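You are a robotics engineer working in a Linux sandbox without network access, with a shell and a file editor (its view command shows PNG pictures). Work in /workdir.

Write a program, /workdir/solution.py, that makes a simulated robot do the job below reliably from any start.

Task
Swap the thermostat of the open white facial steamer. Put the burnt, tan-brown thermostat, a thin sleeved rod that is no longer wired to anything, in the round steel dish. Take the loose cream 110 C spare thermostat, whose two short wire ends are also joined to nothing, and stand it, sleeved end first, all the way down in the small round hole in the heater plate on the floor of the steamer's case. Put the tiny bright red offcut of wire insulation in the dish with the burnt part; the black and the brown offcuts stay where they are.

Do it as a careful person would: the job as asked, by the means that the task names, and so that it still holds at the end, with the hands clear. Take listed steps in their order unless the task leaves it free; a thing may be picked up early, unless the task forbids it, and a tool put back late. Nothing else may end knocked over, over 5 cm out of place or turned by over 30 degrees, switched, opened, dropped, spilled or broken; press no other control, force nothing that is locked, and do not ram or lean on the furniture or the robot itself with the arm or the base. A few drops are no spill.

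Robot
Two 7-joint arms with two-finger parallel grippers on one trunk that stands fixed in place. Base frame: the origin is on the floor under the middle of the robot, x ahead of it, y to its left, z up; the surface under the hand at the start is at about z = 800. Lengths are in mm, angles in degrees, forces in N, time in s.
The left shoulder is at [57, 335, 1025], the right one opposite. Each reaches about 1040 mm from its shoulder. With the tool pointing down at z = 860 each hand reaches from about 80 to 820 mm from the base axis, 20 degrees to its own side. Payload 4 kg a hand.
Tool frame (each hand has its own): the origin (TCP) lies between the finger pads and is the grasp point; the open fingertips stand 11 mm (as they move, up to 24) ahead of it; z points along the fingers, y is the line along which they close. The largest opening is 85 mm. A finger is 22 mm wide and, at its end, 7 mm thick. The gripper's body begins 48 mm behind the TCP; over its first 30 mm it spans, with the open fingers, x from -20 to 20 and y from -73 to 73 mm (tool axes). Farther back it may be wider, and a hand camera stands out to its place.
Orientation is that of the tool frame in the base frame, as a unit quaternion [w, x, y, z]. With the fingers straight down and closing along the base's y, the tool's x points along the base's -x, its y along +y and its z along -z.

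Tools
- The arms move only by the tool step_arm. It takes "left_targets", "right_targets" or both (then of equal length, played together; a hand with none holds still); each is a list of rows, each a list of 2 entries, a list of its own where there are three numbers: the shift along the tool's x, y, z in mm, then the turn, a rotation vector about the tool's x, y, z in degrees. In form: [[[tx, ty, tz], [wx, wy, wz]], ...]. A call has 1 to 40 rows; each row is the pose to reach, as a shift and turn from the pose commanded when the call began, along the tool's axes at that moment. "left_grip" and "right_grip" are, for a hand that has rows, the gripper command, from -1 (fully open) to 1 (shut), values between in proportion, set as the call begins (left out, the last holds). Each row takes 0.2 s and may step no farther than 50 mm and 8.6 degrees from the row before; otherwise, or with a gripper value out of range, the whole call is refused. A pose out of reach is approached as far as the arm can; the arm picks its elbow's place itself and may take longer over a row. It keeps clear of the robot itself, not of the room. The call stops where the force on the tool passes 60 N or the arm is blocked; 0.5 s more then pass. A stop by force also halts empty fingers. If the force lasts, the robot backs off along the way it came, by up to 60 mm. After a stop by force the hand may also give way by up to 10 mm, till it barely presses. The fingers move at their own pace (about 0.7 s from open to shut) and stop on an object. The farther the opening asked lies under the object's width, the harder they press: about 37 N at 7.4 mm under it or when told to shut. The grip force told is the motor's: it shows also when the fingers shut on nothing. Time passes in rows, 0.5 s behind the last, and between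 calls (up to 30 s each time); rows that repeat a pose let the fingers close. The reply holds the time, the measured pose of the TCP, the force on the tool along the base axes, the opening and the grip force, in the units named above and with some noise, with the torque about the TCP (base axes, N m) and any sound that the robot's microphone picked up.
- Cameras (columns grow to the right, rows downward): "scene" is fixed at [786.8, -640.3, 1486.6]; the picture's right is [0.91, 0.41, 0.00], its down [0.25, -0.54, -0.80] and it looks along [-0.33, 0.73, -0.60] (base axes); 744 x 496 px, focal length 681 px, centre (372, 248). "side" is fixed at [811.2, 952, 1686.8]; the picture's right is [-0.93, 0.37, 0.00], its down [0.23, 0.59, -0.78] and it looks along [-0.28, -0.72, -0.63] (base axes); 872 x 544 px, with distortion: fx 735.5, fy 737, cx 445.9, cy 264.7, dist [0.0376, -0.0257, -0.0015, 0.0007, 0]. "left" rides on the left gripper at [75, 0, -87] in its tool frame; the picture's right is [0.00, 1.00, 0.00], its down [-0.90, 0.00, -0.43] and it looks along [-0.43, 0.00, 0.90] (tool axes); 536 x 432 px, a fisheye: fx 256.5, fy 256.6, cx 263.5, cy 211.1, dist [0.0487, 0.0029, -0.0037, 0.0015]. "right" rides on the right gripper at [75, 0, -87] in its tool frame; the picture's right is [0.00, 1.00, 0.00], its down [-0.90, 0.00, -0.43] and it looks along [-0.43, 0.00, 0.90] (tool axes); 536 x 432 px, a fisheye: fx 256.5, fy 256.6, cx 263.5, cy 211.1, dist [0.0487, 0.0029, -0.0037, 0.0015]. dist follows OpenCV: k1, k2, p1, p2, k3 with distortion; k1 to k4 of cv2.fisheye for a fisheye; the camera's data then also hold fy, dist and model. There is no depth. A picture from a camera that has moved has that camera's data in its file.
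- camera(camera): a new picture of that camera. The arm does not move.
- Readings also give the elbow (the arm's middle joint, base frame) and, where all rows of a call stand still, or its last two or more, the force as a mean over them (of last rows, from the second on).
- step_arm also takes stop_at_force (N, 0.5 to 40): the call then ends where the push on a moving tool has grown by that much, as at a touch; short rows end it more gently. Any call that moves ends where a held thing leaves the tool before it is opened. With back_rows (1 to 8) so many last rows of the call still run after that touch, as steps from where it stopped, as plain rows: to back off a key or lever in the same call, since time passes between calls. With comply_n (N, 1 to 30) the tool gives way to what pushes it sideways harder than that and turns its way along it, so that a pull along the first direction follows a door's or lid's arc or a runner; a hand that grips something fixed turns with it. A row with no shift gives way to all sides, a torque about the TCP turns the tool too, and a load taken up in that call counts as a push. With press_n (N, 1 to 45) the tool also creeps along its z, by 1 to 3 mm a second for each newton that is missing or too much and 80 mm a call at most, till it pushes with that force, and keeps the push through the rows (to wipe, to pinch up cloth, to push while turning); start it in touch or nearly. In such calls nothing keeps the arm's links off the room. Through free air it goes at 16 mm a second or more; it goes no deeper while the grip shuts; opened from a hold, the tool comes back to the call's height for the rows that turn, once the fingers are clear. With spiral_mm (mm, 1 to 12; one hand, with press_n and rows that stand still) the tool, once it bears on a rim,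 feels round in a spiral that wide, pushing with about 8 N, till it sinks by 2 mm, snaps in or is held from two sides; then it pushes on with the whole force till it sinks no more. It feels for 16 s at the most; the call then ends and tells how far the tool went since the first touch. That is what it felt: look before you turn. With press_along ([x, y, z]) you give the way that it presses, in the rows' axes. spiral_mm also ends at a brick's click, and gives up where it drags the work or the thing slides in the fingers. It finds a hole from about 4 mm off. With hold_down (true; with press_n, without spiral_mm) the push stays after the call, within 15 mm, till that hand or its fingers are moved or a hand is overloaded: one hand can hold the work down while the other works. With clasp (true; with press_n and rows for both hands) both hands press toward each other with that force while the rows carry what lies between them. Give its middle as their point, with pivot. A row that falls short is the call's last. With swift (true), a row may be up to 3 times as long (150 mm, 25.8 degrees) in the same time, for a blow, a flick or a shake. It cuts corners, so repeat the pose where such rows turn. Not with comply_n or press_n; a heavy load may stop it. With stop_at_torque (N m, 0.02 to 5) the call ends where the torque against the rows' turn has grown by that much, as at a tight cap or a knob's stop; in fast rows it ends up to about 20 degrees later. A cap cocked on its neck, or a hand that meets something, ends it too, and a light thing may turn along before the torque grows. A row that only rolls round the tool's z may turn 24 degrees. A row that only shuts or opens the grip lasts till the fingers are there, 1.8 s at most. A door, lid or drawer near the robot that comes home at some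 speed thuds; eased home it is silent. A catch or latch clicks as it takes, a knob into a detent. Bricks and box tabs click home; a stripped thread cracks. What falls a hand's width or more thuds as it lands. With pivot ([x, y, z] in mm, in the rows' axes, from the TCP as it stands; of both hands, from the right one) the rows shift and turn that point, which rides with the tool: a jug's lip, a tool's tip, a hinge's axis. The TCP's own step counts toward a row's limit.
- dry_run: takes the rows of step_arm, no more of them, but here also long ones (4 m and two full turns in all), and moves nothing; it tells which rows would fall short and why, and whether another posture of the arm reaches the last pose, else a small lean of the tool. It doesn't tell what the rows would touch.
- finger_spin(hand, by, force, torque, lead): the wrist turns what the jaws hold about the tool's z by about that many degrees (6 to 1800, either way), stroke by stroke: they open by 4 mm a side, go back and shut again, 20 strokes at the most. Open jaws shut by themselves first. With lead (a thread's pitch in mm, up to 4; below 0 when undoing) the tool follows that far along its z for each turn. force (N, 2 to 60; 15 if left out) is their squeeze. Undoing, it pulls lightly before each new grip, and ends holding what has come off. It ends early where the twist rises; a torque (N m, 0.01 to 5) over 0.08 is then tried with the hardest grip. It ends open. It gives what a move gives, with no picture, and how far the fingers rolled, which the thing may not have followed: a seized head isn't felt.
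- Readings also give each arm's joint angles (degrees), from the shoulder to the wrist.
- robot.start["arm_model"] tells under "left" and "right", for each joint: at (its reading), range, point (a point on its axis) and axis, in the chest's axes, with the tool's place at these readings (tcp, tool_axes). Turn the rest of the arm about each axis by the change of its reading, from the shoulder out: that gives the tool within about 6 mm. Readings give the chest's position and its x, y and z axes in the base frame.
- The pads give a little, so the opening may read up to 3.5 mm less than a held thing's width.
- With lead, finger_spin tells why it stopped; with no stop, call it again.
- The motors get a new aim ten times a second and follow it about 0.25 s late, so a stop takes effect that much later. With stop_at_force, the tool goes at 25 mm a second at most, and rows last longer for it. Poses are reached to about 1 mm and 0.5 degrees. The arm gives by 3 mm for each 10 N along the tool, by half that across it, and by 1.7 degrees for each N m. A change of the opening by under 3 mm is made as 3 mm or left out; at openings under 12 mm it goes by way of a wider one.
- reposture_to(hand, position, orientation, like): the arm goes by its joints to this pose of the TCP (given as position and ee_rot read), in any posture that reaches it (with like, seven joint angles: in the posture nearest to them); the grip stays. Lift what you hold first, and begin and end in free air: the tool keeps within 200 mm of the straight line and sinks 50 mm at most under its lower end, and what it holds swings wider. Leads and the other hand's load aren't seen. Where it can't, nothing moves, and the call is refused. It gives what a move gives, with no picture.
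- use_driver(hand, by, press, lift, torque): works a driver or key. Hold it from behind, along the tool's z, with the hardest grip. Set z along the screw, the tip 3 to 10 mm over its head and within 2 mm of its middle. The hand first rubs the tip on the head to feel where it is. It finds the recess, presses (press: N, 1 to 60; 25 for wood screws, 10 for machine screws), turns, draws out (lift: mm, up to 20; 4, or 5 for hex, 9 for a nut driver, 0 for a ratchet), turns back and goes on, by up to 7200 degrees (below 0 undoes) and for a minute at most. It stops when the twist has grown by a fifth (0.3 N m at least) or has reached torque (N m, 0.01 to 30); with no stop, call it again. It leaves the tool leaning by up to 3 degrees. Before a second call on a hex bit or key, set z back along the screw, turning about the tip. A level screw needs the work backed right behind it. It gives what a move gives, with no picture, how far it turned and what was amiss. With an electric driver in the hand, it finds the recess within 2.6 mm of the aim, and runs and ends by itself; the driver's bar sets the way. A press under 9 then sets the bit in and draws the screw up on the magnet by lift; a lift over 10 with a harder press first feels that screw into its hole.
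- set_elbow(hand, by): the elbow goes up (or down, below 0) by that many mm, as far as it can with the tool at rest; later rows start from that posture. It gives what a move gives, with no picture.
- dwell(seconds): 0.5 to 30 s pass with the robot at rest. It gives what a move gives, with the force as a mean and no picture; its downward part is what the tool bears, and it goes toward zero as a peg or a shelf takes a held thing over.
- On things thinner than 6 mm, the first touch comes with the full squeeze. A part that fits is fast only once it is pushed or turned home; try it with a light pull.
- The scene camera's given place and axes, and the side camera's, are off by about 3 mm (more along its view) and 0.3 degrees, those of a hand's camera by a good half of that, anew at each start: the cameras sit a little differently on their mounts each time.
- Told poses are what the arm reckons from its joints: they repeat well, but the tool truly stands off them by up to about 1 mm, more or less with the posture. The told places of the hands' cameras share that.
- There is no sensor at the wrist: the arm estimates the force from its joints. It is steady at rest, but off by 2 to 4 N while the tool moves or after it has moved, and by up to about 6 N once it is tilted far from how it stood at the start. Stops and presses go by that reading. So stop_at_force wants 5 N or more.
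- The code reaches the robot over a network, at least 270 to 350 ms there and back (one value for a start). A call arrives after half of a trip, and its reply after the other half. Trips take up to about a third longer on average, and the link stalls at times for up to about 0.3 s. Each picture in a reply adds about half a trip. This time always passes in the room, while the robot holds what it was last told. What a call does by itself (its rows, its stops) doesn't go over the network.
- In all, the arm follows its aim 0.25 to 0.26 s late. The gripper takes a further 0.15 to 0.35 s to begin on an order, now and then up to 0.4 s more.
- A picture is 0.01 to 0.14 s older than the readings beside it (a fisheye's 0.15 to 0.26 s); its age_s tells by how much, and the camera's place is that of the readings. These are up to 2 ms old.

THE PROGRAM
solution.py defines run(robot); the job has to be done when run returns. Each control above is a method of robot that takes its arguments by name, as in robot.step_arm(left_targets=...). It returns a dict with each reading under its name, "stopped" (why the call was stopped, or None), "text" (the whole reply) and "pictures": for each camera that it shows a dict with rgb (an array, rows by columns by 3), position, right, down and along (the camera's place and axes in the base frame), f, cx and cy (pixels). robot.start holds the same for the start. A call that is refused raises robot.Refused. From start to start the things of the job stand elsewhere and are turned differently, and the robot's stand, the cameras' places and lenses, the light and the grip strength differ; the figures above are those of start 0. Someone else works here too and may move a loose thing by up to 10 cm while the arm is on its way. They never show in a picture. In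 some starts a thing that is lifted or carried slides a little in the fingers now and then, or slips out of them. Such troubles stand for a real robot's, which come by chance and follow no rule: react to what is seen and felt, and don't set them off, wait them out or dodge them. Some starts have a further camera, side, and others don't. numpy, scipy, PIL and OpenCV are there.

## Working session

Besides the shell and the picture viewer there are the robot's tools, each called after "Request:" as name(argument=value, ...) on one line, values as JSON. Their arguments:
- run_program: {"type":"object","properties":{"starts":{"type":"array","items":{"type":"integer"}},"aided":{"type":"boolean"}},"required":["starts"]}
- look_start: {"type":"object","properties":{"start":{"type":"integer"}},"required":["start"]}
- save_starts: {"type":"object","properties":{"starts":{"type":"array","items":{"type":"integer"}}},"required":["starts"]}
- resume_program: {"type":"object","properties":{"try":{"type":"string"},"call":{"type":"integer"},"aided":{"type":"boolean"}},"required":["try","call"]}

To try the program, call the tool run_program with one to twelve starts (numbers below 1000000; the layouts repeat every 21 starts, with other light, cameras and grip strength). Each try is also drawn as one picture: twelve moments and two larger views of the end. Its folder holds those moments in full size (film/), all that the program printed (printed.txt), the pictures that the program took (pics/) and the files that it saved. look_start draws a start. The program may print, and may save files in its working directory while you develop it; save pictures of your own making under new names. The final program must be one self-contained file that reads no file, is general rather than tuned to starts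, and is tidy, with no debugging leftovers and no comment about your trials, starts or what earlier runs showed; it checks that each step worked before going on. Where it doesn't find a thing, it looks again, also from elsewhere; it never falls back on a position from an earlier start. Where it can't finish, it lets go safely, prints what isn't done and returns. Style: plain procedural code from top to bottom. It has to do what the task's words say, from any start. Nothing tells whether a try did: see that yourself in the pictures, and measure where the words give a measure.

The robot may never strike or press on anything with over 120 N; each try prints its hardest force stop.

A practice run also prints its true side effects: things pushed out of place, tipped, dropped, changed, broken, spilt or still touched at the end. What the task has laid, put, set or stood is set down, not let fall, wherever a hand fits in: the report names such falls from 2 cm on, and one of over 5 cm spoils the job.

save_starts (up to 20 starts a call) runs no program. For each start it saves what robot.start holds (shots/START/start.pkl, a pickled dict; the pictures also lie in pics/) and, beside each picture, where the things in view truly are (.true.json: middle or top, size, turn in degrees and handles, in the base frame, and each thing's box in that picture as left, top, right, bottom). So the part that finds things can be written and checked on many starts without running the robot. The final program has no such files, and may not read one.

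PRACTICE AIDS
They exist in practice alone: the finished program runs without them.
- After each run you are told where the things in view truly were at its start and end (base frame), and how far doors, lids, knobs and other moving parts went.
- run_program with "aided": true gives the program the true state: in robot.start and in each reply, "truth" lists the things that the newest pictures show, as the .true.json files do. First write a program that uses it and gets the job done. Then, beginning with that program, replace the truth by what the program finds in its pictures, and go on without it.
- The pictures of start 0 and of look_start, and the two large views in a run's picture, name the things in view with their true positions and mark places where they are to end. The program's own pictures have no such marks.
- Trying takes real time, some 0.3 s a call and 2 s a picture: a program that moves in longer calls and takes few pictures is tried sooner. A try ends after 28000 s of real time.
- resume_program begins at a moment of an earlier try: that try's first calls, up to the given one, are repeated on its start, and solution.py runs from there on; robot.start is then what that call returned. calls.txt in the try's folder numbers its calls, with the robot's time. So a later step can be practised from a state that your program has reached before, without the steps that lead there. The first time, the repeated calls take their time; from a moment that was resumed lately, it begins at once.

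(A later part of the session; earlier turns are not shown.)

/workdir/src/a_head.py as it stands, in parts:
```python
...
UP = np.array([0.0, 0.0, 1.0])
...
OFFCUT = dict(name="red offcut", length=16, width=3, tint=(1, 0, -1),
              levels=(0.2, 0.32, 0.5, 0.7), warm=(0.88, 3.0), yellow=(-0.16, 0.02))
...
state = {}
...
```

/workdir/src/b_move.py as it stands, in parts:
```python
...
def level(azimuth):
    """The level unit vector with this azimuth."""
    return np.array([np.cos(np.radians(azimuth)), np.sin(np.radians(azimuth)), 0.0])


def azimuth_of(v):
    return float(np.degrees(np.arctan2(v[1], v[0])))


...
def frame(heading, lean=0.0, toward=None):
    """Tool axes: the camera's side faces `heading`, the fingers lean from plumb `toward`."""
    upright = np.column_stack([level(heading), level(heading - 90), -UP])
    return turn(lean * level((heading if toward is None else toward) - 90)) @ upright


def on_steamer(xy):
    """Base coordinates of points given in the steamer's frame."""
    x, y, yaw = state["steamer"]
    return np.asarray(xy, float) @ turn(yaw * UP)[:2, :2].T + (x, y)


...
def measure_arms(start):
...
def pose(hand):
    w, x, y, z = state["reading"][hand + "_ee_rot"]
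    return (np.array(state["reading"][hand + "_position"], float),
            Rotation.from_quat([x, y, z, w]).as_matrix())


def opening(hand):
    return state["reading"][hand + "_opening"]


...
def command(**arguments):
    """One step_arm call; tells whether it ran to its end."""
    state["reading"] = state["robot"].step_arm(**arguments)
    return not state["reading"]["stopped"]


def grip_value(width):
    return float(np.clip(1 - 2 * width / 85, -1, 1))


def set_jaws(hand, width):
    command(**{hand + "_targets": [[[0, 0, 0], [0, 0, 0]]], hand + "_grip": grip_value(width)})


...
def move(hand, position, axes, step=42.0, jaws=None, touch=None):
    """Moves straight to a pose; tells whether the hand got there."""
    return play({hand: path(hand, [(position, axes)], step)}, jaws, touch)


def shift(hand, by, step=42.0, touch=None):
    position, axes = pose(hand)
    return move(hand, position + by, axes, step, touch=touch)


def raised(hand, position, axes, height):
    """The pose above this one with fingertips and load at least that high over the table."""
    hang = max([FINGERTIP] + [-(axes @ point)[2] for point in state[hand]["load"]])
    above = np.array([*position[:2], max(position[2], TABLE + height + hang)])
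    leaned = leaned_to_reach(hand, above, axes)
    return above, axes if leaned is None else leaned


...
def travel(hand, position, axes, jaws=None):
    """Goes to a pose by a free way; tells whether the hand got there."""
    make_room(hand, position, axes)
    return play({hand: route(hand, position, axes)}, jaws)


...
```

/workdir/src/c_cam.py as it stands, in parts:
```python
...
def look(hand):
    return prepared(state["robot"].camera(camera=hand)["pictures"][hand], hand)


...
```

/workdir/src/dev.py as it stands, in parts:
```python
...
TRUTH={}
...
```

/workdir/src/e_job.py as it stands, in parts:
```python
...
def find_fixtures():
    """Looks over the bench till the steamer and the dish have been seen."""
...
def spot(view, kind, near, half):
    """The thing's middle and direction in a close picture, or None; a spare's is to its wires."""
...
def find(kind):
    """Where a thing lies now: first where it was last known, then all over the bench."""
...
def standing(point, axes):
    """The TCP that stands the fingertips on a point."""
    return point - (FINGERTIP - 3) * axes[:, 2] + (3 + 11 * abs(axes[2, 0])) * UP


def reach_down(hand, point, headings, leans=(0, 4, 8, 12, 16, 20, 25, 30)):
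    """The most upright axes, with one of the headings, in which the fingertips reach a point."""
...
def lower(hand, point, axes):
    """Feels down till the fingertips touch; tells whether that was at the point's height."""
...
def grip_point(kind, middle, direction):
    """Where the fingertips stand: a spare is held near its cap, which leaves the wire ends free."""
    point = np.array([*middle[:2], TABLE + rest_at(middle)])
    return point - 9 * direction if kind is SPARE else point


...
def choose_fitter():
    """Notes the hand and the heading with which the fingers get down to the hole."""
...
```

Request:
run_program(starts=[4,6,7,8,9,10], aided=true)

```text
start 4: the program ran to its end; ended at 192 s after 87 calls; force stops 0; side effects: none; picture: runs/012_start4/film.png
truly, at the start (base frame, mm): burnt thermostat middle [769.0, 220.0, 809.0], turned -90.0 degrees; steel parts dish middle [330.0, 393.0, 821.0], turned 152.0 degrees; spare thermostat middle [480.0, -181.0, 804.0], turned 0.0 degrees; heater hole top [723.0, -40.0, 819.0], turned -90.0 degrees; insulation offcut middle [500.0, -50.0, 802.0], turned -90.0 degrees; heat knob middle [595.0, -74.0, 889.0], turned to 35.0 degrees (shut -35.0, open 35.0); steamer power switch middle [592.0, -19.0, 884.0], turned to -25.0 degrees (shut -25.0, open 25.0); white switch lead middle [655.0, 13.0, 900.0]; wired thermostat middle [646.0, -82.0, 844.0], turned 177.0 degrees; thermostat lead middle [664.0, -54.0, 861.0]; arm set screw middle [691.0, -92.0, 886.0], turned to 0.0 degrees (shut 0.0, open 540.0); thermostat lead middle [649.0, -30.0, 842.0]; white lamp lead middle [669.0, 26.0, 881.0]; red wire middle [696.0, -10.0, 884.0]; red wire splice middle [705.0, -48.0,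 882.0], turned 106.0 degrees; brown wire splice middle [669.0, -35.0, 842.0], turned 16.0 degrees
truly, at the end (base frame, mm): burnt thermostat middle [325.0, 414.0, 818.0], turned -90.0 degrees; steel parts dish middle [330.0, 393.0, 821.0], turned 152.0 degrees; spare thermostat middle [723.0, -40.0, 850.0], turned 10.0 degrees; heater hole top [723.0, -40.0, 819.0], turned -90.0 degrees; insulation offcut middle [329.0, 371.0, 816.0], turned -112.0 degrees; steamer cord middle [593.0, 441.0, 807.0]; pliers middle [609.0, -568.0, 808.0], turned -15.0 degrees; fuse test button middle [644.0, 630.0, 831.0], slid to -0.0 (shut 0.0, open 2.0); insulation offcut middle [645.0, -445.0, 802.0], turned 110.0 degrees; blackened fuse middle [670.0, 420.0, 803.0], turned -11.0 degrees; fuse tester middle [680.0, 630.0, 818.0], turned -90.0 degrees; steam nozzle middle [695.0, -300.0, 870.0], turned to 0.0 degrees (shut 0.0, open 90.0); insulating tape middle [715.0, -660.0, 809.0], turned -20.0 degrees; steamer plug middle [786.0, 485.0, 818.0], turned -90.0 degrees; insulating tape middle [700.0, 285.0, 814.0], turned 50.0 degrees
truly, parts that move: heat knob turns from -35 (shut) to 35 (open) degrees: 35 at the start, 35 to 35 on the way, 35 at the end; steamer power switch turns from -25 (shut) to 25 (open) degrees: -25 at the start, -25 to -25 on the way, -25 at the end; arm set screw turns from 0 (shut) to 540 (open) degrees: 0 at the start, 0 to 0 on the way, 0 at the end; steam nozzle turns from 0 (shut) to 90 (open) degrees: -0 at the start, -0 to -0 on the way, 0 at the end; fuse test button slides from 0 (shut) to 2 (open) mm: -0 at the start, -0 to -0 on the way, -0 at the end; rear strap screw turns from 0 (shut) to 540 (open) degrees: 0 at the start, 0 to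 0 on the way, 0 at the end; nose plate screw turns from 0 (shut) to 540 (open) degrees: 0 at the start, 0 to 0 on the way, 0 at the end
depth 34.7
The burnt thermostat and the red offcut lie in the dish; the spare stands in the hole.

start 6: the program ran to its end; ended at 201 s after 98 calls; force stops 0; side effects: none; picture: runs/012_start6/film.png
truly, at the start (base frame, mm): burnt thermostat middle [769.0, 220.0, 809.0], turned -90.0 degrees; steel parts dish middle [386.0, 271.0, 821.0], turned 109.0 degrees; spare thermostat middle [480.0, -181.0, 804.0], turned 0.0 degrees; heater hole top [723.0, -40.0, 819.0], turned -90.0 degrees; insulation offcut middle [500.0, -50.0, 802.0], turned -90.0 degrees; heat knob middle [595.0, -74.0, 889.0], turned to 35.0 degrees (shut -35.0, open 35.0); steamer power switch middle [592.0, -19.0, 884.0], turned to -25.0 degrees (shut -25.0, open 25.0); white switch lead middle [655.0, 13.0, 900.0]; arm set screw middle [691.0, -92.0, 886.0], turned to 0.0 degrees (shut 0.0, open 540.0); thermostat lead middle [664.0, -54.0, 861.0]; wired thermostat middle [646.0, -82.0, 844.0], turned 177.0 degrees; white lamp lead middle [669.0, 26.0, 881.0]; thermostat lead middle [649.0, -30.0, 842.0]; red wire splice middle [705.0, -48.0, 882.0], turned 106.0 degrees; red wire middle [696.0, -10.0, 884.0]; brown wire splice middle [669.0, -35.0, 842.0], turned 16.0 degrees
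truly, at the end (base frame, mm): burnt thermostat middle [380.0, 290.0, 818.0], turned -90.0 degrees; steel parts dish middle [386.0, 271.0, 821.0], turned 109.0 degrees; spare thermostat middle [722.0, -40.0, 850.0], turned 10.0 degrees; heater hole top [723.0, -40.0, 819.0], turned -90.0 degrees; insulation offcut middle [385.0, 253.0, 816.0], turned 130.0 degrees; steamer cord middle [593.0, 441.0, 807.0]; pliers middle [609.0, -568.0, 808.0], turned -15.0 degrees; fuse test button middle [644.0, 630.0, 831.0], slid to -0.0 (shut 0.0, open 2.0); insulation offcut middle [645.0, -445.0, 802.0], turned 110.0 degrees; blackened fuse middle [670.0, 420.0, 803.0], turned -11.0 degrees; fuse tester middle [680.0, 630.0, 818.0], turned -90.0 degrees; steam nozzle middle [695.0, -300.0, 870.0], turned to 0.0 degrees (shut 0.0, open 90.0); insulating tape middle [715.0, -660.0, 809.0], turned -20.0 degrees; steamer plug middle [786.0, 485.0, 818.0], turned -90.0 degrees; insulating tape middle [700.0, 285.0, 814.0], turned 50.0 degrees; insulation offcut middle [765.0, 390.0, 802.0], turned 75.0 degrees
truly, parts that move: heat knob turns from -35 (shut) to 35 (open) degrees: 35 at the start, 35 to 35 on the way, 35 at the end; steamer power switch turns from -25 (shut) to 25 (open) degrees: -25 at the start, -25 to -25 on the way, -25 at the end; arm set screw turns from 0 (shut) to 540 (open) degrees: 0 at the start, 0 to 0 on the way, 0 at the end; rear strap screw turns from 0 (shut) to 540 (open) degrees: 0 at the start, 0 to 0 on the way, 0 at the end; steam nozzle turns from 0 (shut) to 90 (open) degrees: -0 at the start, -0 to -0 on the way, 0 at the end; nose plate screw turns from 0 (shut) to 540 (open) degrees: 0 at the start, 0 to 0 on the way, 0 at the end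; fuse test button slides from 0 (shut) to 2 (open) mm: -0 at the start, -0 to -0 on the way, -0 at the end
depth 33.3
The burnt thermostat and the red offcut lie in the dish; the spare stands in the hole.

start 7: the program ran to its end; ended at 173 s after 84 calls; force stops 0; side effects: none; picture: runs/012_start7/film.png
truly, at the start (base frame, mm): burnt thermostat middle [769.0, 220.0, 809.0], turned -90.0 degrees; steel parts dish middle [418.0, 92.0, 821.0], turned -180.0 degrees; spare thermostat middle [480.0, -181.0, 804.0], turned 0.0 degrees; heater hole top [723.0, -40.0, 819.0], turned -90.0 degrees; insulation offcut middle [500.0, -50.0, 802.0], turned -90.0 degrees; heat knob middle [595.0, -74.0, 889.0], turned to 35.0 degrees (shut -35.0, open 35.0); steamer power switch middle [592.0, -19.0, 884.0], turned to -25.0 degrees (shut -25.0, open 25.0); white switch lead middle [655.0, 13.0, 900.0]; wired thermostat middle [646.0, -82.0, 844.0], turned 177.0 degrees; steamer cord middle [593.0, 441.0, 807.0]; thermostat lead middle [664.0, -54.0, 861.0]
truly, at the end (base frame, mm): burnt thermostat middle [412.0, 118.0, 818.0], turned -90.0 degrees; steel parts dish middle [418.0, 92.0, 821.0], turned -180.0 degrees; spare thermostat middle [724.0, -40.0, 850.0], turned 10.0 degrees; heater hole top [723.0, -40.0, 819.0], turned -90.0 degrees; insulation offcut middle [415.0, 77.0, 816.0], turned -154.0 degrees; steamer cord middle [593.0, 441.0, 807.0]; pliers middle [609.0, -568.0, 808.0], turned -15.0 degrees; fuse test button middle [644.0, 630.0, 831.0], slid to -0.0 (shut 0.0, open 2.0); insulation offcut middle [645.0, -445.0, 802.0], turned 110.0 degrees; blackened fuse middle [670.0, 420.0, 803.0], turned -11.0 degrees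; fuse tester middle [680.0, 630.0, 818.0], turned -90.0 degrees; steam nozzle middle [695.0, -300.0, 870.0], turned to 0.0 degrees (shut 0.0, open 90.0); insulating tape middle [715.0, -660.0, 809.0], turned -20.0 degrees; steamer plug middle [786.0, 485.0, 818.0], turned -90.0 degrees; insulating tape middle [700.0, 285.0, 814.0], turned 50.0 degrees
truly, parts that move: heat knob turns from -35 (shut) to 35 (open) degrees: 35 at the start, 35 to 35 on the way, 35 at the end; steamer power switch turns from -25 (shut) to 25 (open) degrees: -25 at the start, -25 to -25 on the way, -25 at the end; steam nozzle turns from 0 (shut) to 90 (open) degrees: -0 at the start, -0 to -0 on the way, 0 at the end; arm set screw turns from 0 (shut) to 540 (open) degrees: 0 at the start, 0 to 0 on the way, 0 at the end; rear strap screw turns from 0 (shut) to 540 (open) degrees: 0 at the start, 0 to 0 on the way, 0 at the end; nose plate screw turns from 0 (shut) to 540 (open) degrees: 0 at the start, 0 to 0 on the way, 0 at the end; fuse test button slides from 0 (shut) to 2 (open) mm: -0 at the start, -0 to -0 on the way, -0 at the end
depth 31.6
The burnt thermostat and the red offcut lie in the dish; the spare stands in the hole.

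start 8: the program ran to its end; ended at 171 s after 84 calls; force stops 0; side effects: none; picture: runs/012_start8/film.png
truly, at the start (base frame, mm): burnt thermostat middle [719.0, 170.0, 809.0], turned -90.0 degrees; steel parts dish middle [334.0, 136.0, 821.0], turned -107.0 degrees; spare thermostat middle [430.0, -231.0, 804.0], turned 0.0 degrees; heater hole top [673.0, -90.0, 819.0], turned -90.0 degrees; heat knob middle [545.0, -124.0, 889.0], turned to 35.0 degrees (shut -35.0, open 35.0); arm set screw middle [641.0, -142.0, 886.0], turned to 0.0 degrees (shut 0.0, open 540.0); steamer power switch middle [542.0, -69.0, 884.0], turned to -25.0 degrees (shut -25.0, open 25.0); steam nozzle middle [645.0, -350.0, 870.0], turned to -0.0 degrees (shut 0.0, open 90.0); wired thermostat middle [596.0, -132.0, 844.0], turned 177.0 degrees; thermostat lead middle [614.0, -104.0, 861.0]; red wire splice middle [655.0, -98.0, 882.0], turned 106.0 degrees; white switch lead middle [605.0, -37.0, 900.0]; rear strap screw middle [669.0, -148.0, 860.0], turned to 0.0 degrees (shut 0.0, open 540.0); facial steamer middle [645.0, -108.0, 875.0], turned -90.0 degrees; thermostat lead middle [599.0, -80.0, 842.0]; red wire middle [646.0, -60.0, 884.0]
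truly, at the end (base frame, mm): burnt thermostat middle [329.0, 155.0, 818.0], turned -89.0 degrees; steel parts dish middle [334.0, 136.0, 821.0], turned -107.0 degrees; spare thermostat middle [673.0, -89.0, 850.0], turned 10.0 degrees; heater hole top [673.0, -90.0, 819.0], turned -90.0 degrees; insulation offcut middle [331.0, 118.0, 816.0], turned -92.0 degrees; fuse test button middle [594.0, 580.0, 831.0], slid to -0.0 (shut 0.0, open 2.0); steamer cord middle [543.0, 391.0, 807.0]; insulation offcut middle [595.0, -495.0, 802.0], turned 110.0 degrees; pliers middle [559.0, -618.0, 808.0], turned -15.0 degrees; steam nozzle middle [645.0, -350.0, 870.0], turned to 0.0 degrees (shut 0.0, open 90.0); fuse tester middle [630.0, 580.0, 818.0], turned -90.0 degrees; blackened fuse middle [620.0, 370.0, 803.0], turned -11.0 degrees; steamer plug middle [736.0, 435.0, 818.0], turned -90.0 degrees; insulating tape middle [665.0, -710.0, 809.0], turned -20.0 degrees; insulation offcut middle [715.0, 340.0, 802.0], turned 75.0 degrees; insulating tape middle [650.0, 235.0, 814.0], turned 50.0 degrees
truly, parts that move: heat knob turns from -35 (shut) to 35 (open) degrees: 35 at the start, 35 to 35 on the way, 35 at the end; arm set screw turns from 0 (shut) to 540 (open) degrees: 0 at the start, 0 to 0 on the way, 0 at the end; steamer power switch turns from -25 (shut) to 25 (open) degrees: -25 at the start, -25 to -25 on the way, -25 at the end; steam nozzle turns from 0 (shut) to 90 (open) degrees: -0 at the start, -0 to -0 on the way, 0 at the end; rear strap screw turns from 0 (shut) to 540 (open) degrees: 0 at the start, 0 to 0 on the way, 0 at the end; front strap screw turns from 0 (shut) to 540 (open) degrees: 0 at the start, 0 to 0 on the way, 0 at the end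; nose plate screw turns from 0 (shut) to 540 (open) degrees: 0 at the start, 0 to 0 on the way, 0 at the end; corner plate screw turns from 0 (shut) to 540 (open) degrees: 0 at the start, 0 to 0 on the way, 0 at the end
depth 33.3
The burnt thermostat and the red offcut lie in the dish; the spare stands in the hole.

start 9: the program ran to its end; ended at 222 s after 106 calls; force stops 0; side effects: none; picture: runs/012_start9/film.png
truly, at the start (base frame, mm): burnt thermostat middle [769.0, 220.0, 809.0], turned -90.0 degrees; steel parts dish middle [335.0, 412.0, 821.0], turned -56.0 degrees; spare thermostat middle [480.0, -181.0, 804.0], turned 0.0 degrees; heater hole top [723.0, -40.0, 819.0], turned -90.0 degrees; insulation offcut middle [500.0, -50.0, 802.0], turned -90.0 degrees; heat knob middle [595.0, -74.0, 889.0], turned to 35.0 degrees (shut -35.0, open 35.0); steamer power switch middle [592.0, -19.0, 884.0], turned to -25.0 degrees (shut -25.0, open 25.0); white switch lead middle [655.0, 13.0, 900.0]; white lamp lead middle [669.0, 26.0, 881.0]; wired thermostat middle [646.0, -82.0, 844.0], turned 177.0 degrees; thermostat lead middle [664.0, -54.0, 861.0]; arm set screw middle [691.0, -92.0, 886.0], turned to 0.0 degrees (shut 0.0, open 540.0); thermostat lead middle [649.0, -30.0, 842.0]; brown wire middle [669.0, 5.0, 851.0]; insulating tape middle [700.0, 285.0, 814.0], turned 50.0 degrees; steamer cord middle [593.0, 441.0, 807.0]
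truly, at the end (base frame, mm): burnt thermostat middle [330.0, 432.0, 818.0], turned -90.0 degrees; steel parts dish middle [335.0, 412.0, 821.0], turned -56.0 degrees; spare thermostat middle [723.0, -40.0, 850.0], turned 10.0 degrees; heater hole top [723.0, -40.0, 819.0], turned -90.0 degrees; insulation offcut middle [338.0, 390.0, 816.0], turned -7.0 degrees; steamer cord middle [593.0, 441.0, 807.0]; pliers middle [609.0, -568.0, 808.0], turned -15.0 degrees; fuse test button middle [644.0, 630.0, 831.0], slid to -0.0 (shut 0.0, open 2.0); insulation offcut middle [645.0, -445.0, 802.0], turned 110.0 degrees; blackened fuse middle [670.0, 420.0, 803.0], turned -11.0 degrees; fuse tester middle [680.0, 630.0, 818.0], turned -90.0 degrees; steam nozzle middle [695.0, -300.0, 870.0], turned to 0.0 degrees (shut 0.0, open 90.0); insulating tape middle [715.0, -660.0, 809.0], turned -20.0 degrees; steamer plug middle [786.0, 485.0, 818.0], turned -90.0 degrees; insulating tape middle [700.0, 285.0, 814.0], turned 50.0 degrees; insulation offcut middle [765.0, 390.0, 802.0], turned 75.0 degrees
truly, parts that move: heat knob turns from -35 (shut) to 35 (open) degrees: 35 at the start, 35 to 35 on the way, 35 at the end; steamer power switch turns from -25 (shut) to 25 (open) degrees: -25 at the start, -25 to -25 on the way, -25 at the end; arm set screw turns from 0 (shut) to 540 (open) degrees: 0 at the start, 0 to 0 on the way, 0 at the end; steam nozzle turns from 0 (shut) to 90 (open) degrees: -0 at the start, -0 to -0 on the way, 0 at the end; rear strap screw turns from 0 (shut) to 540 (open) degrees: 0 at the start, 0 to 0 on the way, 0 at the end; fuse test button slides from 0 (shut) to 2 (open) mm: -0 at the start, -0 to -0 on the way, -0 at the end; nose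 plate screw turns from 0 (shut) to 540 (open) degrees: 0 at the start, 0 to 0 on the way, 0 at the end
depth 34.3
The burnt thermostat and the red offcut lie in the dish; the spare stands in the hole.

start 10: the program ran to its end; ended at 154 s after 74 calls; force stops 0; side effects: none; picture: runs/012_start10/film.png
truly, at the start (base frame, mm): burnt thermostat middle [769.0, 220.0, 809.0], turned -90.0 degrees; steel parts dish middle [370.0, 320.0, 821.0], turned -83.0 degrees; spare thermostat middle [480.0, -181.0, 804.0], turned 0.0 degrees; heater hole top [723.0, -40.0, 819.0], turned -90.0 degrees; insulation offcut middle [500.0, -50.0, 802.0], turned -90.0 degrees; heat knob middle [595.0, -74.0, 889.0], turned to 35.0 degrees (shut -35.0, open 35.0); steamer power switch middle [592.0, -19.0, 884.0], turned to -25.0 degrees (shut -25.0, open 25.0); white switch lead middle [655.0, 13.0, 900.0]; wired thermostat middle [646.0, -82.0, 844.0], turned 177.0 degrees; thermostat lead middle [664.0, -54.0, 861.0]; white lamp lead middle [669.0, 26.0, 881.0]; thermostat lead middle [649.0, -30.0, 842.0]; red wire splice middle [705.0, -48.0, 882.0], turned 106.0 degrees; red wire middle [696.0, -10.0, 884.0]; brown wire splice middle [669.0, -35.0, 842.0], turned 16.0 degrees; facial steamer middle [695.0, -58.0, 875.0], turned -90.0 degrees
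truly, at the end (base frame, mm): burnt thermostat middle [365.0, 339.0, 818.0], turned -89.0 degrees; steel parts dish middle [370.0, 320.0, 821.0], turned -83.0 degrees; spare thermostat middle [723.0, -40.0, 850.0], turned 10.0 degrees; heater hole top [723.0, -40.0, 819.0], turned -90.0 degrees; insulation offcut middle [370.0, 300.0, 816.0], turned -90.0 degrees; steamer cord middle [593.0, 441.0, 807.0]; pliers middle [609.0, -568.0, 808.0], turned -15.0 degrees; fuse test button middle [644.0, 630.0, 831.0], slid to -0.0 (shut 0.0, open 2.0); insulation offcut middle [645.0, -445.0, 802.0], turned 110.0 degrees; blackened fuse middle [670.0, 420.0, 803.0], turned -11.0 degrees; fuse tester middle [680.0, 630.0, 818.0], turned -90.0 degrees; steam nozzle middle [695.0, -300.0, 870.0], turned to 0.0 degrees (shut 0.0, open 90.0); insulating tape middle [715.0, -660.0, 809.0], turned -20.0 degrees; steamer plug middle [786.0, 485.0, 818.0], turned -90.0 degrees; insulating tape middle [700.0, 285.0, 814.0], turned 50.0 degrees
truly, parts that move: heat knob turns from -35 (shut) to 35 (open) degrees: 35 at the start, 35 to 35 on the way, 35 at the end; steamer power switch turns from -25 (shut) to 25 (open) degrees: -25 at the start, -25 to -25 on the way, -25 at the end; steam nozzle turns from 0 (shut) to 90 (open) degrees: -0 at the start, -0 to -0 on the way, 0 at the end; fuse test button slides from 0 (shut) to 2 (open) mm: -0 at the start, -0 to -0 on the way, -0 at the end; arm set screw turns from 0 (shut) to 540 (open) degrees: 0 at the start, 0 to 0 on the way, 0 at the end; rear strap screw turns from 0 (shut) to 540 (open) degrees: 0 at the start, 0 to 0 on the way, 0 at the end; nose plate screw turns from 0 (shut) to 540 (open) degrees: 0 at the start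, 0 to 0 on the way, 0 at the end
depth 33.1
The burnt thermostat and the red offcut lie in the dish; the spare stands in the hole.
```

```bash
cd /workdir && cp solution.py v1_dev.py
cat > tr.py <<'EOF'
import sys,re,glob
for d in sys.argv[1:]:
    out=[];n=0
    for l in open(d+'/trace.txt'):
        l=l.rstrip()
        m=re.match(r'\[(\d+)\]',l)
        if m:
            n=m.group(1)
            ex=re.search(r"\[['\"](.*)\]$",l)
            if ex and ex.group(1).strip("'\"")!='TOUCH': out.append(f'[{n}]!'+l.split(' ',2)[2][:150])
            elif 'cam#' in l and 'survey' in l and 'left' in l: out.append('SURVEY')
            continue
        l=l.strip()
        if l.startswith('TRUTH moved red wire'): continue
        if l.startswith('TRUTH moved'): out.append(l); continue
        if l.startswith('TRUTH in'): p=l.split(); out.append(f'{{{p[2][0]}:'+''.join(l[l.index('['):].split('] ')[0].split())+'] '+l.split('] ')[1]+'}'); continue
        l=l[2:].replace(' thermostat','').replace('red offcut','offcut')
        if l.startswith('fit_outline'): out.append('f'+l.split(',')[-1][:-1]); continue
        if l.startswith('lower') and 'True' in l: continue
        if l.startswith(('sleeve_end','find_hole')) and 'None' not in l: continue
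        if l.startswith('spot') and 'None' not in l:
            v=re.findall(r'-?\d+\.?\d*',l); out.append(f'{l.split()[1]}@{float(v[0]):.0f},{float(v[1]):.0f}({v[3]},{v[4]})'); continue
        out.append(l.replace('measure_tip = ','tip').replace(', ',','))
    print('==',d); print(' | '.join(out))
EOF
python3 tr.py runs/012_start{4,6,7,8,9}
```

```text
== runs/012_start4
SURVEY | f0.73 | f0.82 | f-0.0 | burnt@779,222(-1.0,0.0) | burnt@776,223(-1.0,-0.0) | pinch left burnt = True | {l:[-6.7,-0.0,21.1] -90.0 90} | f0.86 | burnt@332,416(-1.0,0.0) | carry_to_dish left burnt = True | f-0.0 | spare@483,-173(-0.0,-1.0) | spare@482,-172(0.0,-1.0) | pinch left spare = True | {l:[17.4,0.4,20.8] 0.0 45} | pass_spare left = True | {r:[-5.6,-0.5,40.7] 11.0 0} | tip[-11.5,-0.5,72.7] | {r:[-5.8,0.1,41.0] 10.0 0} | tip[-11.7,0.8,72.6] | {r:[-5.3,-0.9,40.5] 11.0 0} | tip[-11.7,0.8,72.6] | hole_filled = True | insert_spare right = True | f0.08 | offcut@502,-50(-1.0,0.0) | offcut@498,-51(-1.0,-0.0) | [64]!move<lift<pinch L[498.2, -51.0, 879.9] o=0.0 Fz=-1.8 ['stopped in row 3 (left hand): the held thing left the tool; the commanded pose is now the '] | pinch left offcut = False | f0.15 | offcut@502,-55(-1.0,0.1) | offcut@498,-58(-1.0,0.1) | pinch left offcut = True | {l:[-0.6,0.6,21.9] -112.0 90} | f0.78 | offcut@328,370(-0.9,0.4) | carry_to_dish left offcut = True
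== runs/012_start6
SURVEY | f0.74 | f0.76 | f-0.0 | burnt@779,221(-1.0,0.0) | burnt@777,221(-1.0,-0.0) | pinch left burnt = True | {l:[-7.9,0.1,20.8] -89.0 90} | f0.84 | burnt@388,291(-1.0,0.0) | carry_to_dish left burnt = True | f0.22 | spare@480,-173(-0.0,-1.0) | spare@481,-172(0.0,-1.0) | pinch left spare = True | {l:[17.6,0.4,20.7] 1.0 45} | pass_spare left = True | {r:[-5.6,0.3,42.4] 10.0 0} | tip[-3.3,0.8,74.9] | {r:[-5.6,0.6,41.7] 10.0 0} | tip[-12.9,1.0,72.3] | {r:[-5.3,0.1,42.0] 10.0 0} | tip[-13.4,1.5,72.2] | hole_filled = True | insert_spare right = True | f0.61 | offcut@500,-51(-1.0,-0.0) | offcut@500,-50(-1.0,0.0) | [63]!move<lift<pinch R[500.7, -49.9, 881.8] o=0.0 Fz=2.2 ['stopped in row 3 (right hand): the held thing left the tool; the commanded pose is now the'] | pinch right offcut = False | f0.6 | offcut@500,-50(-1.0,0.0) | offcut@500,-49(-1.0,0.0) | [74]!move<lift<pinch R[500.6, -48.9, 880.7] o=0.0 Fz=0.2 ['stopped in row 3 (right hand): the held thing left the tool; the commanded pose is now the'] | pinch right offcut = False | f0.62 | offcut@501,-43(-1.0,0.0) | offcut@499,-42(-1.0,0.0) | pinch right offcut = True | {r:[-0.5,-0.3,22.2] -161.0 90} | f0.82 | {r:[-0.8,0.0,22.2] -81.0 90} | f0.8 | offcut@386,253(-1.0,0.0) | carry_to_dish right offcut = True
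== runs/012_start7
SURVEY | f0.79 | f0.75 | f0.2 | burnt@780,223(-1.0,-0.0) | burnt@777,223(-1.0,-0.0) | pinch left burnt = True | {l:[-7.5,-0.5,20.7] -90.0 91} | f0.75 | burnt@420,121(-1.0,0.0) | carry_to_dish left burnt = True | f0.58 | spare@482,-172(0.0,-1.0) | spare@483,-172(0.0,-1.0) | pinch left spare = True | {l:[16.3,0.7,21.7] -2.0 45} | pass_spare left = True | {r:[-6.3,-0.1,43.0] 10.0 0} | tip[-12.5,-0.0,72.4] | {r:[-6.3,0.6,43.3] 10.0 0} | tip[-12.7,1.0,72.4] | {r:[-6.5,0.5,43.6] 10.0 0} | tip[-12.7,1.0,72.4] | hole_filled = True | insert_spare right = True | f0.75 | offcut@502,-50(-1.0,0.0) | offcut@499,-50(-1.0,-0.0) | [63]!move<lift<pinch R[499.5, -49.2, 879.7] o=0.0 Fz=-0.4 ['stopped in row 3 (right hand): the held thing left the tool; the commanded pose is now the'] | pinch right offcut = False | f0.76 | offcut@502,-35(-1.0,-0.1) | offcut@499,-36(-1.0,-0.1) | pinch right offcut = True | {r:[-0.3,-0.3,21.7] 97.0 90} | f0.78 | offcut@414,78(-1.0,-0.1) | carry_to_dish right offcut = True
== runs/012_start8
SURVEY | f0.79 | f0.87 | f0.01 | burnt@731,170(-1.0,0.0) | burnt@729,170(-1.0,-0.0) | pinch left burnt = True | {l:[-9.6,-0.3,21.2] -89.0 90} | f0.85 | burnt@339,155(-1.0,-0.0) | carry_to_dish left burnt = True | f0.48 | spare@430,-222(-0.0,-1.0) | spare@431,-223(0.0,-1.0) | pinch left spare = True | {l:[16.6,0.2,20.4] -1.0 45} | pass_spare left = True | {r:[-6.1,0.3,41.5] 10.0 1} | tip[-4.2,3.5,74.6] | {r:[-6.7,-0.4,42.0] 10.0 1} | tip[-14.2,-0.5,72.0] | {r:[-6.0,-0.2,42.3] 10.0 0} | tip[-14.4,-0.3,71.9] | hole_filled = True | insert_spare right = True | f0.71 | offcut@449,-99(-1.0,0.0) | offcut@450,-102(-1.0,0.0) | [63]!move<lift<pinch R[450.9, -101.0, 881.9] o=0.0 Fz=1.6 ['stopped in row 3 (right hand): the held thing left the tool; the commanded pose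 is now the'] | pinch right offcut = False | f0.73 | offcut@449,-99(-1.0,0.0) | offcut@450,-102(-1.0,0.0) | pinch right offcut = True | {r:[1.4,-0.6,22.8] -91.0 90} | f0.79 | offcut@332,117(-1.0,0.0) | carry_to_dish right offcut = True
== runs/012_start9
SURVEY | f0.78 | f0.74 | f-0.0 | burnt@781,221(-1.0,0.0) | burnt@776,221(-1.0,-0.0) | pinch left burnt = True | {l:[-7.2,0.0,21.7] -90.0 90} | f0.77 | burnt@338,433(-1.0,0.0) | carry_to_dish left burnt = True | f-0.0 | spare@480,-174(-0.0,-1.0) | spare@481,-171(0.0,-1.0) | pinch left spare = True | {l:[19.3,0.3,20.8] -1.0 45} | pass_spare left = True | {r:[-4.1,-0.4,40.6] 10.0 0} | tip[-12.5,3.5,72.4] | {r:[-4.3,-0.4,40.9] 10.0 0} | tip[-13.2,1.5,72.2] | {r:[-4.1,-0.7,41.4] 10.0 0} | tip[-13.7,1.8,72.1] | hole_filled = True | insert_spare right = True | f0.06 | offcut@500,-52(-1.0,0.0) | offcut@500,-50(-1.0,0.0) | [64]!move<lift<pinch L[500.9, -49.5, 881.7] o=0.0 Fz=0.0 ['stopped in row 3 (left hand): the held thing left the tool; the commanded pose is now the '] | pinch left offcut = False | f0.02 | offcut@501,-48(-1.0,0.0) | offcut@501,-48(-1.0,0.0) | pinch left offcut = False | f0.21 | offcut@501,-57(-1.0,0.0) | offcut@501,-58(-1.0,0.0) | pinch left offcut = True | [88]!travel<carry_to_dish<put_in_dish L[460.1, 75.6, 886.7] o=0.0 Fz=-2.2 ['stopped in row 15 (left hand): the held thing left the tool; the commanded pose | carry_to_dish left offcut = False | f0.21 | offcut@462,59(0.1,1.0) | offcut@462,59(0.1,1.0) | pinch left offcut = True | {l:[0.7,-0.2,23.1] -7.0 90} | f0.74 | offcut@339,392(0.1,1.0) | carry_to_dish left offcut = True
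```

```bash
cd /workdir && for s in 4 6 7 8 9 10; do echo "== $s"; grep -h -B1 -A2 "pinch<take<put_in_dish" runs/012_start$s/trace.txt | grep -v "cam\|>" | grep -A3 "t=1[2-9]\|t=2[0-9][0-9]" | grep -v "^--" | sed 's/<take<put_in_dish//; s/stopped in row/ST/' | cut -c1-90; done; cat runs/012_start6/calls.txt | sed -n 60,64p | cut -c1-400
```

```text
== 4
[62] t=133.1 pinch L[498.5, -51.4, 823.7] o=24.2 Fz=7.9 
[63] t=135.1 pinch L[499.2, -51.4, 823.9] o=2.7 Fz=8.6 
[64] t=136.3 move<lift<pinch L[498.2, -51.0, 879.9] o=0.0 Fz=-1.8 ['ST 3 (left hand): the 
[73] t=158.1 pinch L[498.0, -57.6, 823.4] o=24.6 Fz=8.9 
[74] t=160.4 pinch L[499.8, -57.7, 823.8] o=3.1 Fz=8.4 
[75] t=161.9 move<lift<pinch L[499.1, -57.3, 880.7] o=3.1 Fz=-0.7 
== 6
[61] t=124.5 pinch R[500.1, -50.4, 823.8] o=24.1 Fz=7.6 
[62] t=126.3 pinch R[501.3, -49.6, 824.2] o=3.1 Fz=7.9 
[63] t=127.4 move<lift<pinch R[500.7, -49.9, 881.8] o=0.0 Fz=2.2 ['ST 3 (right hand): the 
[72] t=148.6 pinch R[500.4, -49.3, 823.7] o=24.1 Fz=9.0 
[73] t=151.1 pinch R[501.0, -48.4, 824.8] o=2.4 Fz=7.8 
[74] t=152.3 move<lift<pinch R[500.6, -48.9, 880.7] o=0.0 Fz=0.2 ['ST 3 (right hand): the 
[83] t=173.7 pinch R[498.7, -42.0, 823.8] o=24.5 Fz=8.7 
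[84] t=175.9 pinch R[500.2, -42.6, 823.6] o=3.1 Fz=7.6 
[85] t=177.3 move<lift<pinch R[499.3, -42.6, 882.1] o=3.1 Fz=-0.5 
== 7
[61] t=124.0 pinch R[499.5, -49.6, 823.9] o=24.1 Fz=10.3 
[62] t=126.4 pinch R[500.5, -49.0, 825.1] o=2.5 Fz=8.0 
[63] t=127.7 move<lift<pinch R[499.5, -49.2, 879.7] o=0.0 Fz=-0.4 ['ST 3 (right hand): the
[72] t=149.1 pinch R[499.6, -35.4, 823.7] o=24.1 Fz=9.2 
[73] t=151.6 pinch R[499.8, -34.0, 824.1] o=3.2 Fz=8.5 
[74] t=153.0 move<lift<pinch R[499.0, -34.8, 880.2] o=3.2 Fz=-0.5 
== 8
[61] t=122.8 pinch R[450.9, -101.2, 824.1] o=24.0 Fz=9.9 
[62] t=125.0 pinch R[451.5, -100.8, 825.3] o=2.4 Fz=7.1 
[63] t=126.1 move<lift<pinch R[450.9, -101.0, 881.9] o=0.0 Fz=1.6 ['ST 3 (right hand): the
[72] t=147.0 pinch R[450.5, -101.7, 824.3] o=24.0 Fz=7.5 
[73] t=149.6 pinch R[451.4, -101.5, 824.6] o=3.2 Fz=9.3 
[74] t=151.0 move<lift<pinch R[450.7, -101.5, 882.8] o=3.2 Fz=-0.3 
== 9
[62] t=128.4 pinch L[500.4, -50.2, 824.3] o=23.6 Fz=7.3 
[63] t=130.6 pinch L[500.5, -49.3, 825.1] o=2.8 Fz=7.9 
[64] t=131.9 move<lift<pinch L[500.9, -49.5, 881.7] o=0.0 Fz=0.0 ['ST 3 (left hand): the h
[73] t=152.9 pinch L[501.0, -48.1, 824.2] o=24.0 Fz=8.0 
[74] t=155.3 pinch L[500.9, -49.3, 827.0] o=0.0 Fz=7.9 
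[75] t=157.2 set_jaws<pinch<take L[500.7, -49.2, 826.6] o=24.0 Fz=0.3 
[76] t=158.6 move<lift<pinch L[500.6, -49.2, 881.3] o=24.0 Fz=-0.5 
[85] t=179.6 pinch L[501.1, -58.3, 824.1] o=24.0 Fz=8.1 
[86] t=181.4 pinch L[501.9, -58.0, 824.6] o=3.2 Fz=8.5 
[87] t=182.8 move<lift<pinch L[501.2, -57.9, 880.4] o=3.2 Fz=-1.2 
[95] t=201.1 pinch L[463.2, 59.5, 824.2] o=24.4 Fz=7.7 
[96] t=203.3 pinch L[463.5, 58.8, 824.4] o=3.2 Fz=8.1 
[97] t=204.7 move<lift<pinch L[462.7, 59.5, 883.9] o=3.2 Fz=0.2 
== 10
[61] t=127.1 pinch R[498.1, -49.2, 824.1] o=23.9 Fz=9.0 
[62] t=129.8 pinch R[498.5, -49.4, 824.2] o=3.2 Fz=8.0 
[63] t=131.2 move<lift<pinch R[497.3, -49.3, 882.2] o=3.2 Fz=0.1 
60 123.1 s step_arm
61 124.5 s step_arm
62 126.3 s step_arm
63 127.4 s step_arm
64 130.6 s step_arm
```

```bash
cd /workdir && cat > exp1.py <<'EOF'

def run(robot):
    state.clear()
    state.update(robot=robot, reading=robot.start, left={"load": []}, right={"load": []})
    measure_arms(robot.start)
    find_fixtures(); choose_fitter()
    hand='right'; res={}
    home=np.array([*on_steamer([-245,-30]),802.])
    thing=find(OFFCUT)
    for rep in range(6):
      for cfg in ((8,0,24),(8,1.8,24),(16,0,24),(16,1.8,24),(8,1.8,12),(16,1.8,12)):
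        press,width,start=cfg
        for k in range(3):
            axes=reach_down(hand,grip_point(OFFCUT,*thing),[azimuth_of(thing[1]),azimuth_of(thing[1])+180])
            travel(hand,*raised(hand,standing(grip_point(OFFCUT,*thing)-8*axes[:,0],axes),axes,50),jaws=start)
            again=spot(look(hand),OFFCUT,thing[0],60)
            if again and np.linalg.norm(again[0]-thing[0])<25: break
            thing=again or find(OFFCUT)
        thing=again
        axes=reach_down(hand,grip_point(OFFCUT,*thing),[azimuth_of(thing[1]),azimuth_of(thing[1])+180])
        lower(hand,grip_point(OFFCUT,*thing),axes)
        still = {hand + "_targets": [[[0, 0, 0], [0, 0, 0]]] * 3, "press_n": press}
        command(**still); z0=pose(hand)[0][2]
        command(**still, **{hand + "_grip": grip_value(width)}); z1=pose(hand)[0][2]; o1=opening(hand); g=state['reading'][hand+'_gripper_force']
        shift(hand,25*UP); o2=opening(hand)
        a2=frame(0); move(hand,standing(home,a2)+25*UP+[0,-60,0],a2); move(hand,standing(home,a2)+15*UP,a2); o3=opening(hand)
        look(hand); t=TRUTH['insulation offcut']; p,R=pose(hand); q=R.T@(np.array(t['centre'])-p)
        ok=np.linalg.norm(q)<28
        res.setdefault(cfg,[]).append(f"{'OK' if ok else 'xx'} {z1-z0:.1f} {o1}/{o3} g{g:.0f}")
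        if ok:
            lower(hand,home,a2); set_jaws(hand,14); thing=(home,level(0))
        shift(hand,40*UP)
    for k,v in res.items(): print(k,' | '.join(v))
EOF
cat src/a_head.py src/b_move.py src/c_cam.py src/d_find.py src/e_job.py exp1.py src/dev.py > solution.py
```

```text
(no output)
```

Request:
run_program(starts=[6,9], aided=true)

```text
start 6: the program ran to its end; ended at 838 s after 498 calls; force stops 0; side effects: none; picture: runs/013_start6/film.png
truly, at the start (base frame, mm): burnt thermostat middle [769.0, 220.0, 809.0], turned -90.0 degrees; steel parts dish middle [386.0, 271.0, 821.0], turned 109.0 degrees; spare thermostat middle [480.0, -181.0, 804.0], turned 0.0 degrees; heater hole top [723.0, -40.0, 819.0], turned -90.0 degrees; insulation offcut middle [500.0, -50.0, 802.0], turned -90.0 degrees; heat knob middle [595.0, -74.0, 889.0], turned to 35.0 degrees (shut -35.0, open 35.0); steamer power switch middle [592.0, -19.0, 884.0], turned to -25.0 degrees (shut -25.0, open 25.0); white switch lead middle [655.0, 13.0, 900.0]; arm set screw middle [691.0, -92.0, 886.0], turned to 0.0 degrees (shut 0.0, open 540.0); thermostat lead middle [664.0, -54.0, 861.0]; wired thermostat middle [646.0, -82.0, 844.0], turned 177.0 degrees; white lamp lead middle [669.0, 26.0, 881.0]; thermostat lead middle [649.0, -30.0, 842.0]; red wire splice middle [705.0, -48.0, 882.0], turned 106.0 degrees; red wire middle [696.0, -10.0, 884.0]; brown wire splice middle [669.0, -35.0, 842.0], turned 16.0 degrees
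truly, at the end (base frame, mm): burnt thermostat middle [769.0, 220.0, 809.0], turned -90.0 degrees; steel parts dish middle [386.0, 271.0, 821.0], turned 109.0 degrees; spare thermostat middle [480.0, -181.0, 804.0], turned 0.0 degrees; heater hole top [723.0, -40.0, 819.0], turned -90.0 degrees; insulation offcut middle [450.0, -89.0, 802.0], turned 90.0 degrees; heat knob middle [595.0, -74.0, 889.0], turned to 35.0 degrees (shut -35.0, open 35.0); steamer power switch middle [592.0, -19.0, 884.0], turned to -25.0 degrees (shut -25.0, open 25.0); wired thermostat middle [646.0, -82.0, 844.0], turned 177.0 degrees; thermostat lead middle [649.0, -30.0, 842.0]; thermostat lead middle [664.0, -54.0, 861.0]; brown wire splice middle [669.0, -35.0, 842.0], turned 16.0 degrees; white switch lead middle [655.0, 13.0, 900.0]; brown wire middle [669.0, 5.0, 851.0]; facial steamer middle [695.0, -58.0, 875.0], turned -90.0 degrees; arm set screw middle [691.0, -92.0, 886.0], turned to 0.0 degrees (shut 0.0, open 540.0); white lamp lead middle [669.0, 26.0, 881.0]
truly, parts that move: heat knob turns from -35 (shut) to 35 (open) degrees: 35 at the start, 35 to 35 on the way, 35 at the end; steamer power switch turns from -25 (shut) to 25 (open) degrees: -25 at the start, -25 to -25 on the way, -25 at the end; arm set screw turns from 0 (shut) to 540 (open) degrees: 0 at the start, 0 to 0 on the way, 0 at the end; rear strap screw turns from 0 (shut) to 540 (open) degrees: 0 at the start, 0 to 0 on the way, 0 at the end; steam nozzle turns from 0 (shut) to 90 (open) degrees: -0 at the start, -0 to -0 on the way, -0 at the end
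(8, 0, 24) xx 1.2 2.4/0.0 g20 | OK 0.2 3.1/3.1 g21 | OK 0.2 3.1/3.1 g21 | OK 0.2 3.1/3.1 g21 | OK 0.2 3.1/3.1 g21 | OK 0.3 3.1/3.1 g21
(8, 1.8, 24) xx 0.8 2.4/2.1 g20 | OK 0.2 3.1/3.1 g22 | OK 0.2 3.1/3.1 g21 | OK 0.0 3.1/3.1 g21 | xx 2.7 0.0/2.1 g16 | OK 0.3 3.1/3.1 g21
(16, 0, 24) xx 0.4 4.9/0.0 g3 | OK 0.1 3.1/3.1 g21 | OK 0.4 3.1/3.1 g8 | OK 0.0 3.1/3.1 g21 | xx 0.2 6.6/0.0 g3 | OK 0.4 3.1/3.1 g21
(16, 1.8, 24) OK 0.3 3.1/3.1 g21 | OK 0.1 3.1/3.1 g14 | OK 0.1 3.1/3.1 g21 | OK 0.1 3.1/3.1 g22 | xx 0.3 5.9/1.8 g0 | OK 0.0 3.1/3.1 g21
(8, 1.8, 12) OK -0.1 3.1/3.1 g21 | OK -0.2 3.1/3.1 g21 | OK 0.0 3.1/3.1 g22 | OK 0.1 3.1/3.1 g21 | OK -0.3 3.1/3.1 g21 | OK -0.1 3.1/3.1 g21
(16, 1.8, 12) OK -0.3 3.1/3.1 g21 | OK -0.1 3.1/3.1 g21 | OK -0.2 3.1/3.1 g22 | OK -0.3 3.1/3.1 g21 | OK -0.5 3.1/3.1 g22 | OK -0.2 3.1/3.1 g21

start 9: the program ran to its end; ended at 879 s after 483 calls; force stops 1, the hardest at 60 N; side effects: none; picture: runs/013_start9/film.png
truly, at the start (base frame, mm): burnt thermostat middle [769.0, 220.0, 809.0], turned -90.0 degrees; steel parts dish middle [335.0, 412.0, 821.0], turned -56.0 degrees; spare thermostat middle [480.0, -181.0, 804.0], turned 0.0 degrees; heater hole top [723.0, -40.0, 819.0], turned -90.0 degrees; insulation offcut middle [500.0, -50.0, 802.0], turned -90.0 degrees; heat knob middle [595.0, -74.0, 889.0], turned to 35.0 degrees (shut -35.0, open 35.0); steamer power switch middle [592.0, -19.0, 884.0], turned to -25.0 degrees (shut -25.0, open 25.0); white switch lead middle [655.0, 13.0, 900.0]; white lamp lead middle [669.0, 26.0, 881.0]; wired thermostat middle [646.0, -82.0, 844.0], turned 177.0 degrees; thermostat lead middle [664.0, -54.0, 861.0]; arm set screw middle [691.0, -92.0, 886.0],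 turned to 0.0 degrees (shut 0.0, open 540.0); thermostat lead middle [649.0, -30.0, 842.0]; brown wire middle [669.0, 5.0, 851.0]; insulating tape middle [700.0, 285.0, 814.0], turned 50.0 degrees; steamer cord middle [593.0, 441.0, 807.0]
truly, at the end (base frame, mm): burnt thermostat middle [769.0, 220.0, 809.0], turned -90.0 degrees; steel parts dish middle [335.0, 412.0, 821.0], turned -56.0 degrees; spare thermostat middle [480.0, -181.0, 804.0], turned 0.0 degrees; heater hole top [723.0, -40.0, 819.0], turned -90.0 degrees; insulation offcut middle [450.0, -89.0, 802.0], turned -90.0 degrees; heat knob middle [595.0, -74.0, 889.0], turned to 35.0 degrees (shut -35.0, open 35.0); steamer power switch middle [592.0, -19.0, 884.0], turned to -25.0 degrees (shut -25.0, open 25.0); wired thermostat middle [646.0, -82.0, 844.0], turned 177.0 degrees; thermostat lead middle [649.0, -30.0, 842.0]; thermostat lead middle [664.0, -54.0, 861.0]; brown wire splice middle [669.0, -35.0, 842.0], turned 16.0 degrees; white switch lead middle [655.0, 13.0, 900.0]; brown wire middle [669.0, 5.0, 851.0]; facial steamer middle [695.0, -58.0, 875.0], turned -90.0 degrees; arm set screw middle [691.0, -92.0, 886.0], turned to 0.0 degrees (shut 0.0, open 540.0); white lamp lead middle [669.0, 26.0, 881.0]
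truly, parts that move: heat knob turns from -35 (shut) to 35 (open) degrees: 35 at the start, 35 to 35 on the way, 35 at the end; steamer power switch turns from -25 (shut) to 25 (open) degrees: -25 at the start, -25 to -25 on the way, -25 at the end; arm set screw turns from 0 (shut) to 540 (open) degrees: 0 at the start, 0 to 0 on the way, 0 at the end; steam nozzle turns from 0 (shut) to 90 (open) degrees: -0 at the start, -0 to -0 on the way, -0 at the end; rear strap screw turns from 0 (shut) to 540 (open) degrees: 0 at the start, 0 to 0 on the way, 0 at the end
(8, 0, 24) xx 1.1 2.8/0.0 g16 | OK 0.0 3.2/3.2 g18 | xx -0.2 3.2/0.0 g18 | xx 0.2 3.2/0.0 g17 | xx 2.3 0.0/0.0 g12 | OK 0.5 3.2/3.2 g5
(8, 1.8, 24) OK 0.1 3.2/3.2 g7 | OK 0.2 3.2/3.2 g4 | OK 0.2 3.2/3.2 g7 | OK 0.4 3.2/3.2 g8 | OK 0.3 3.2/3.2 g5 | OK 0.4 3.2/3.2 g5
(16, 0, 24) xx 0.5 5.6/0.0 g2 | xx 0.4 3.2/0.0 g9 | OK 0.1 3.2/3.2 g9 | xx 0.3 2.8/0.0 g17 | OK 0.4 3.2/3.2 g17 | xx 0.3 3.2/0.0 g17
(16, 1.8, 24) xx 0.1 3.2/2.0 g17 | OK 0.3 3.2/3.2 g7 | xx 0.3 3.2/2.0 g12 | xx 0.3 5.6/1.6 g3 | OK 0.3 4.0/3.2 g3 | OK 0.4 3.2/3.2 g5
(8, 1.8, 12) OK -0.3 3.2/3.2 g4 | OK 0.0 3.2/3.2 g9 | OK 0.1 3.2/3.2 g4 | xx 0.2 3.2/1.2 g6 | OK -0.3 3.2/3.2 g5 | OK -0.1 3.2/3.2 g5
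(16, 1.8, 12) xx -0.4 3.2/2.0 g8 | OK -0.2 3.2/3.2 g8 | OK 0.0 3.2/3.2 g8 | OK -0.1 3.6/3.2 g3 | OK -0.1 3.6/3.2 g3 | OK 0.1 3.2/3.2 g9
```

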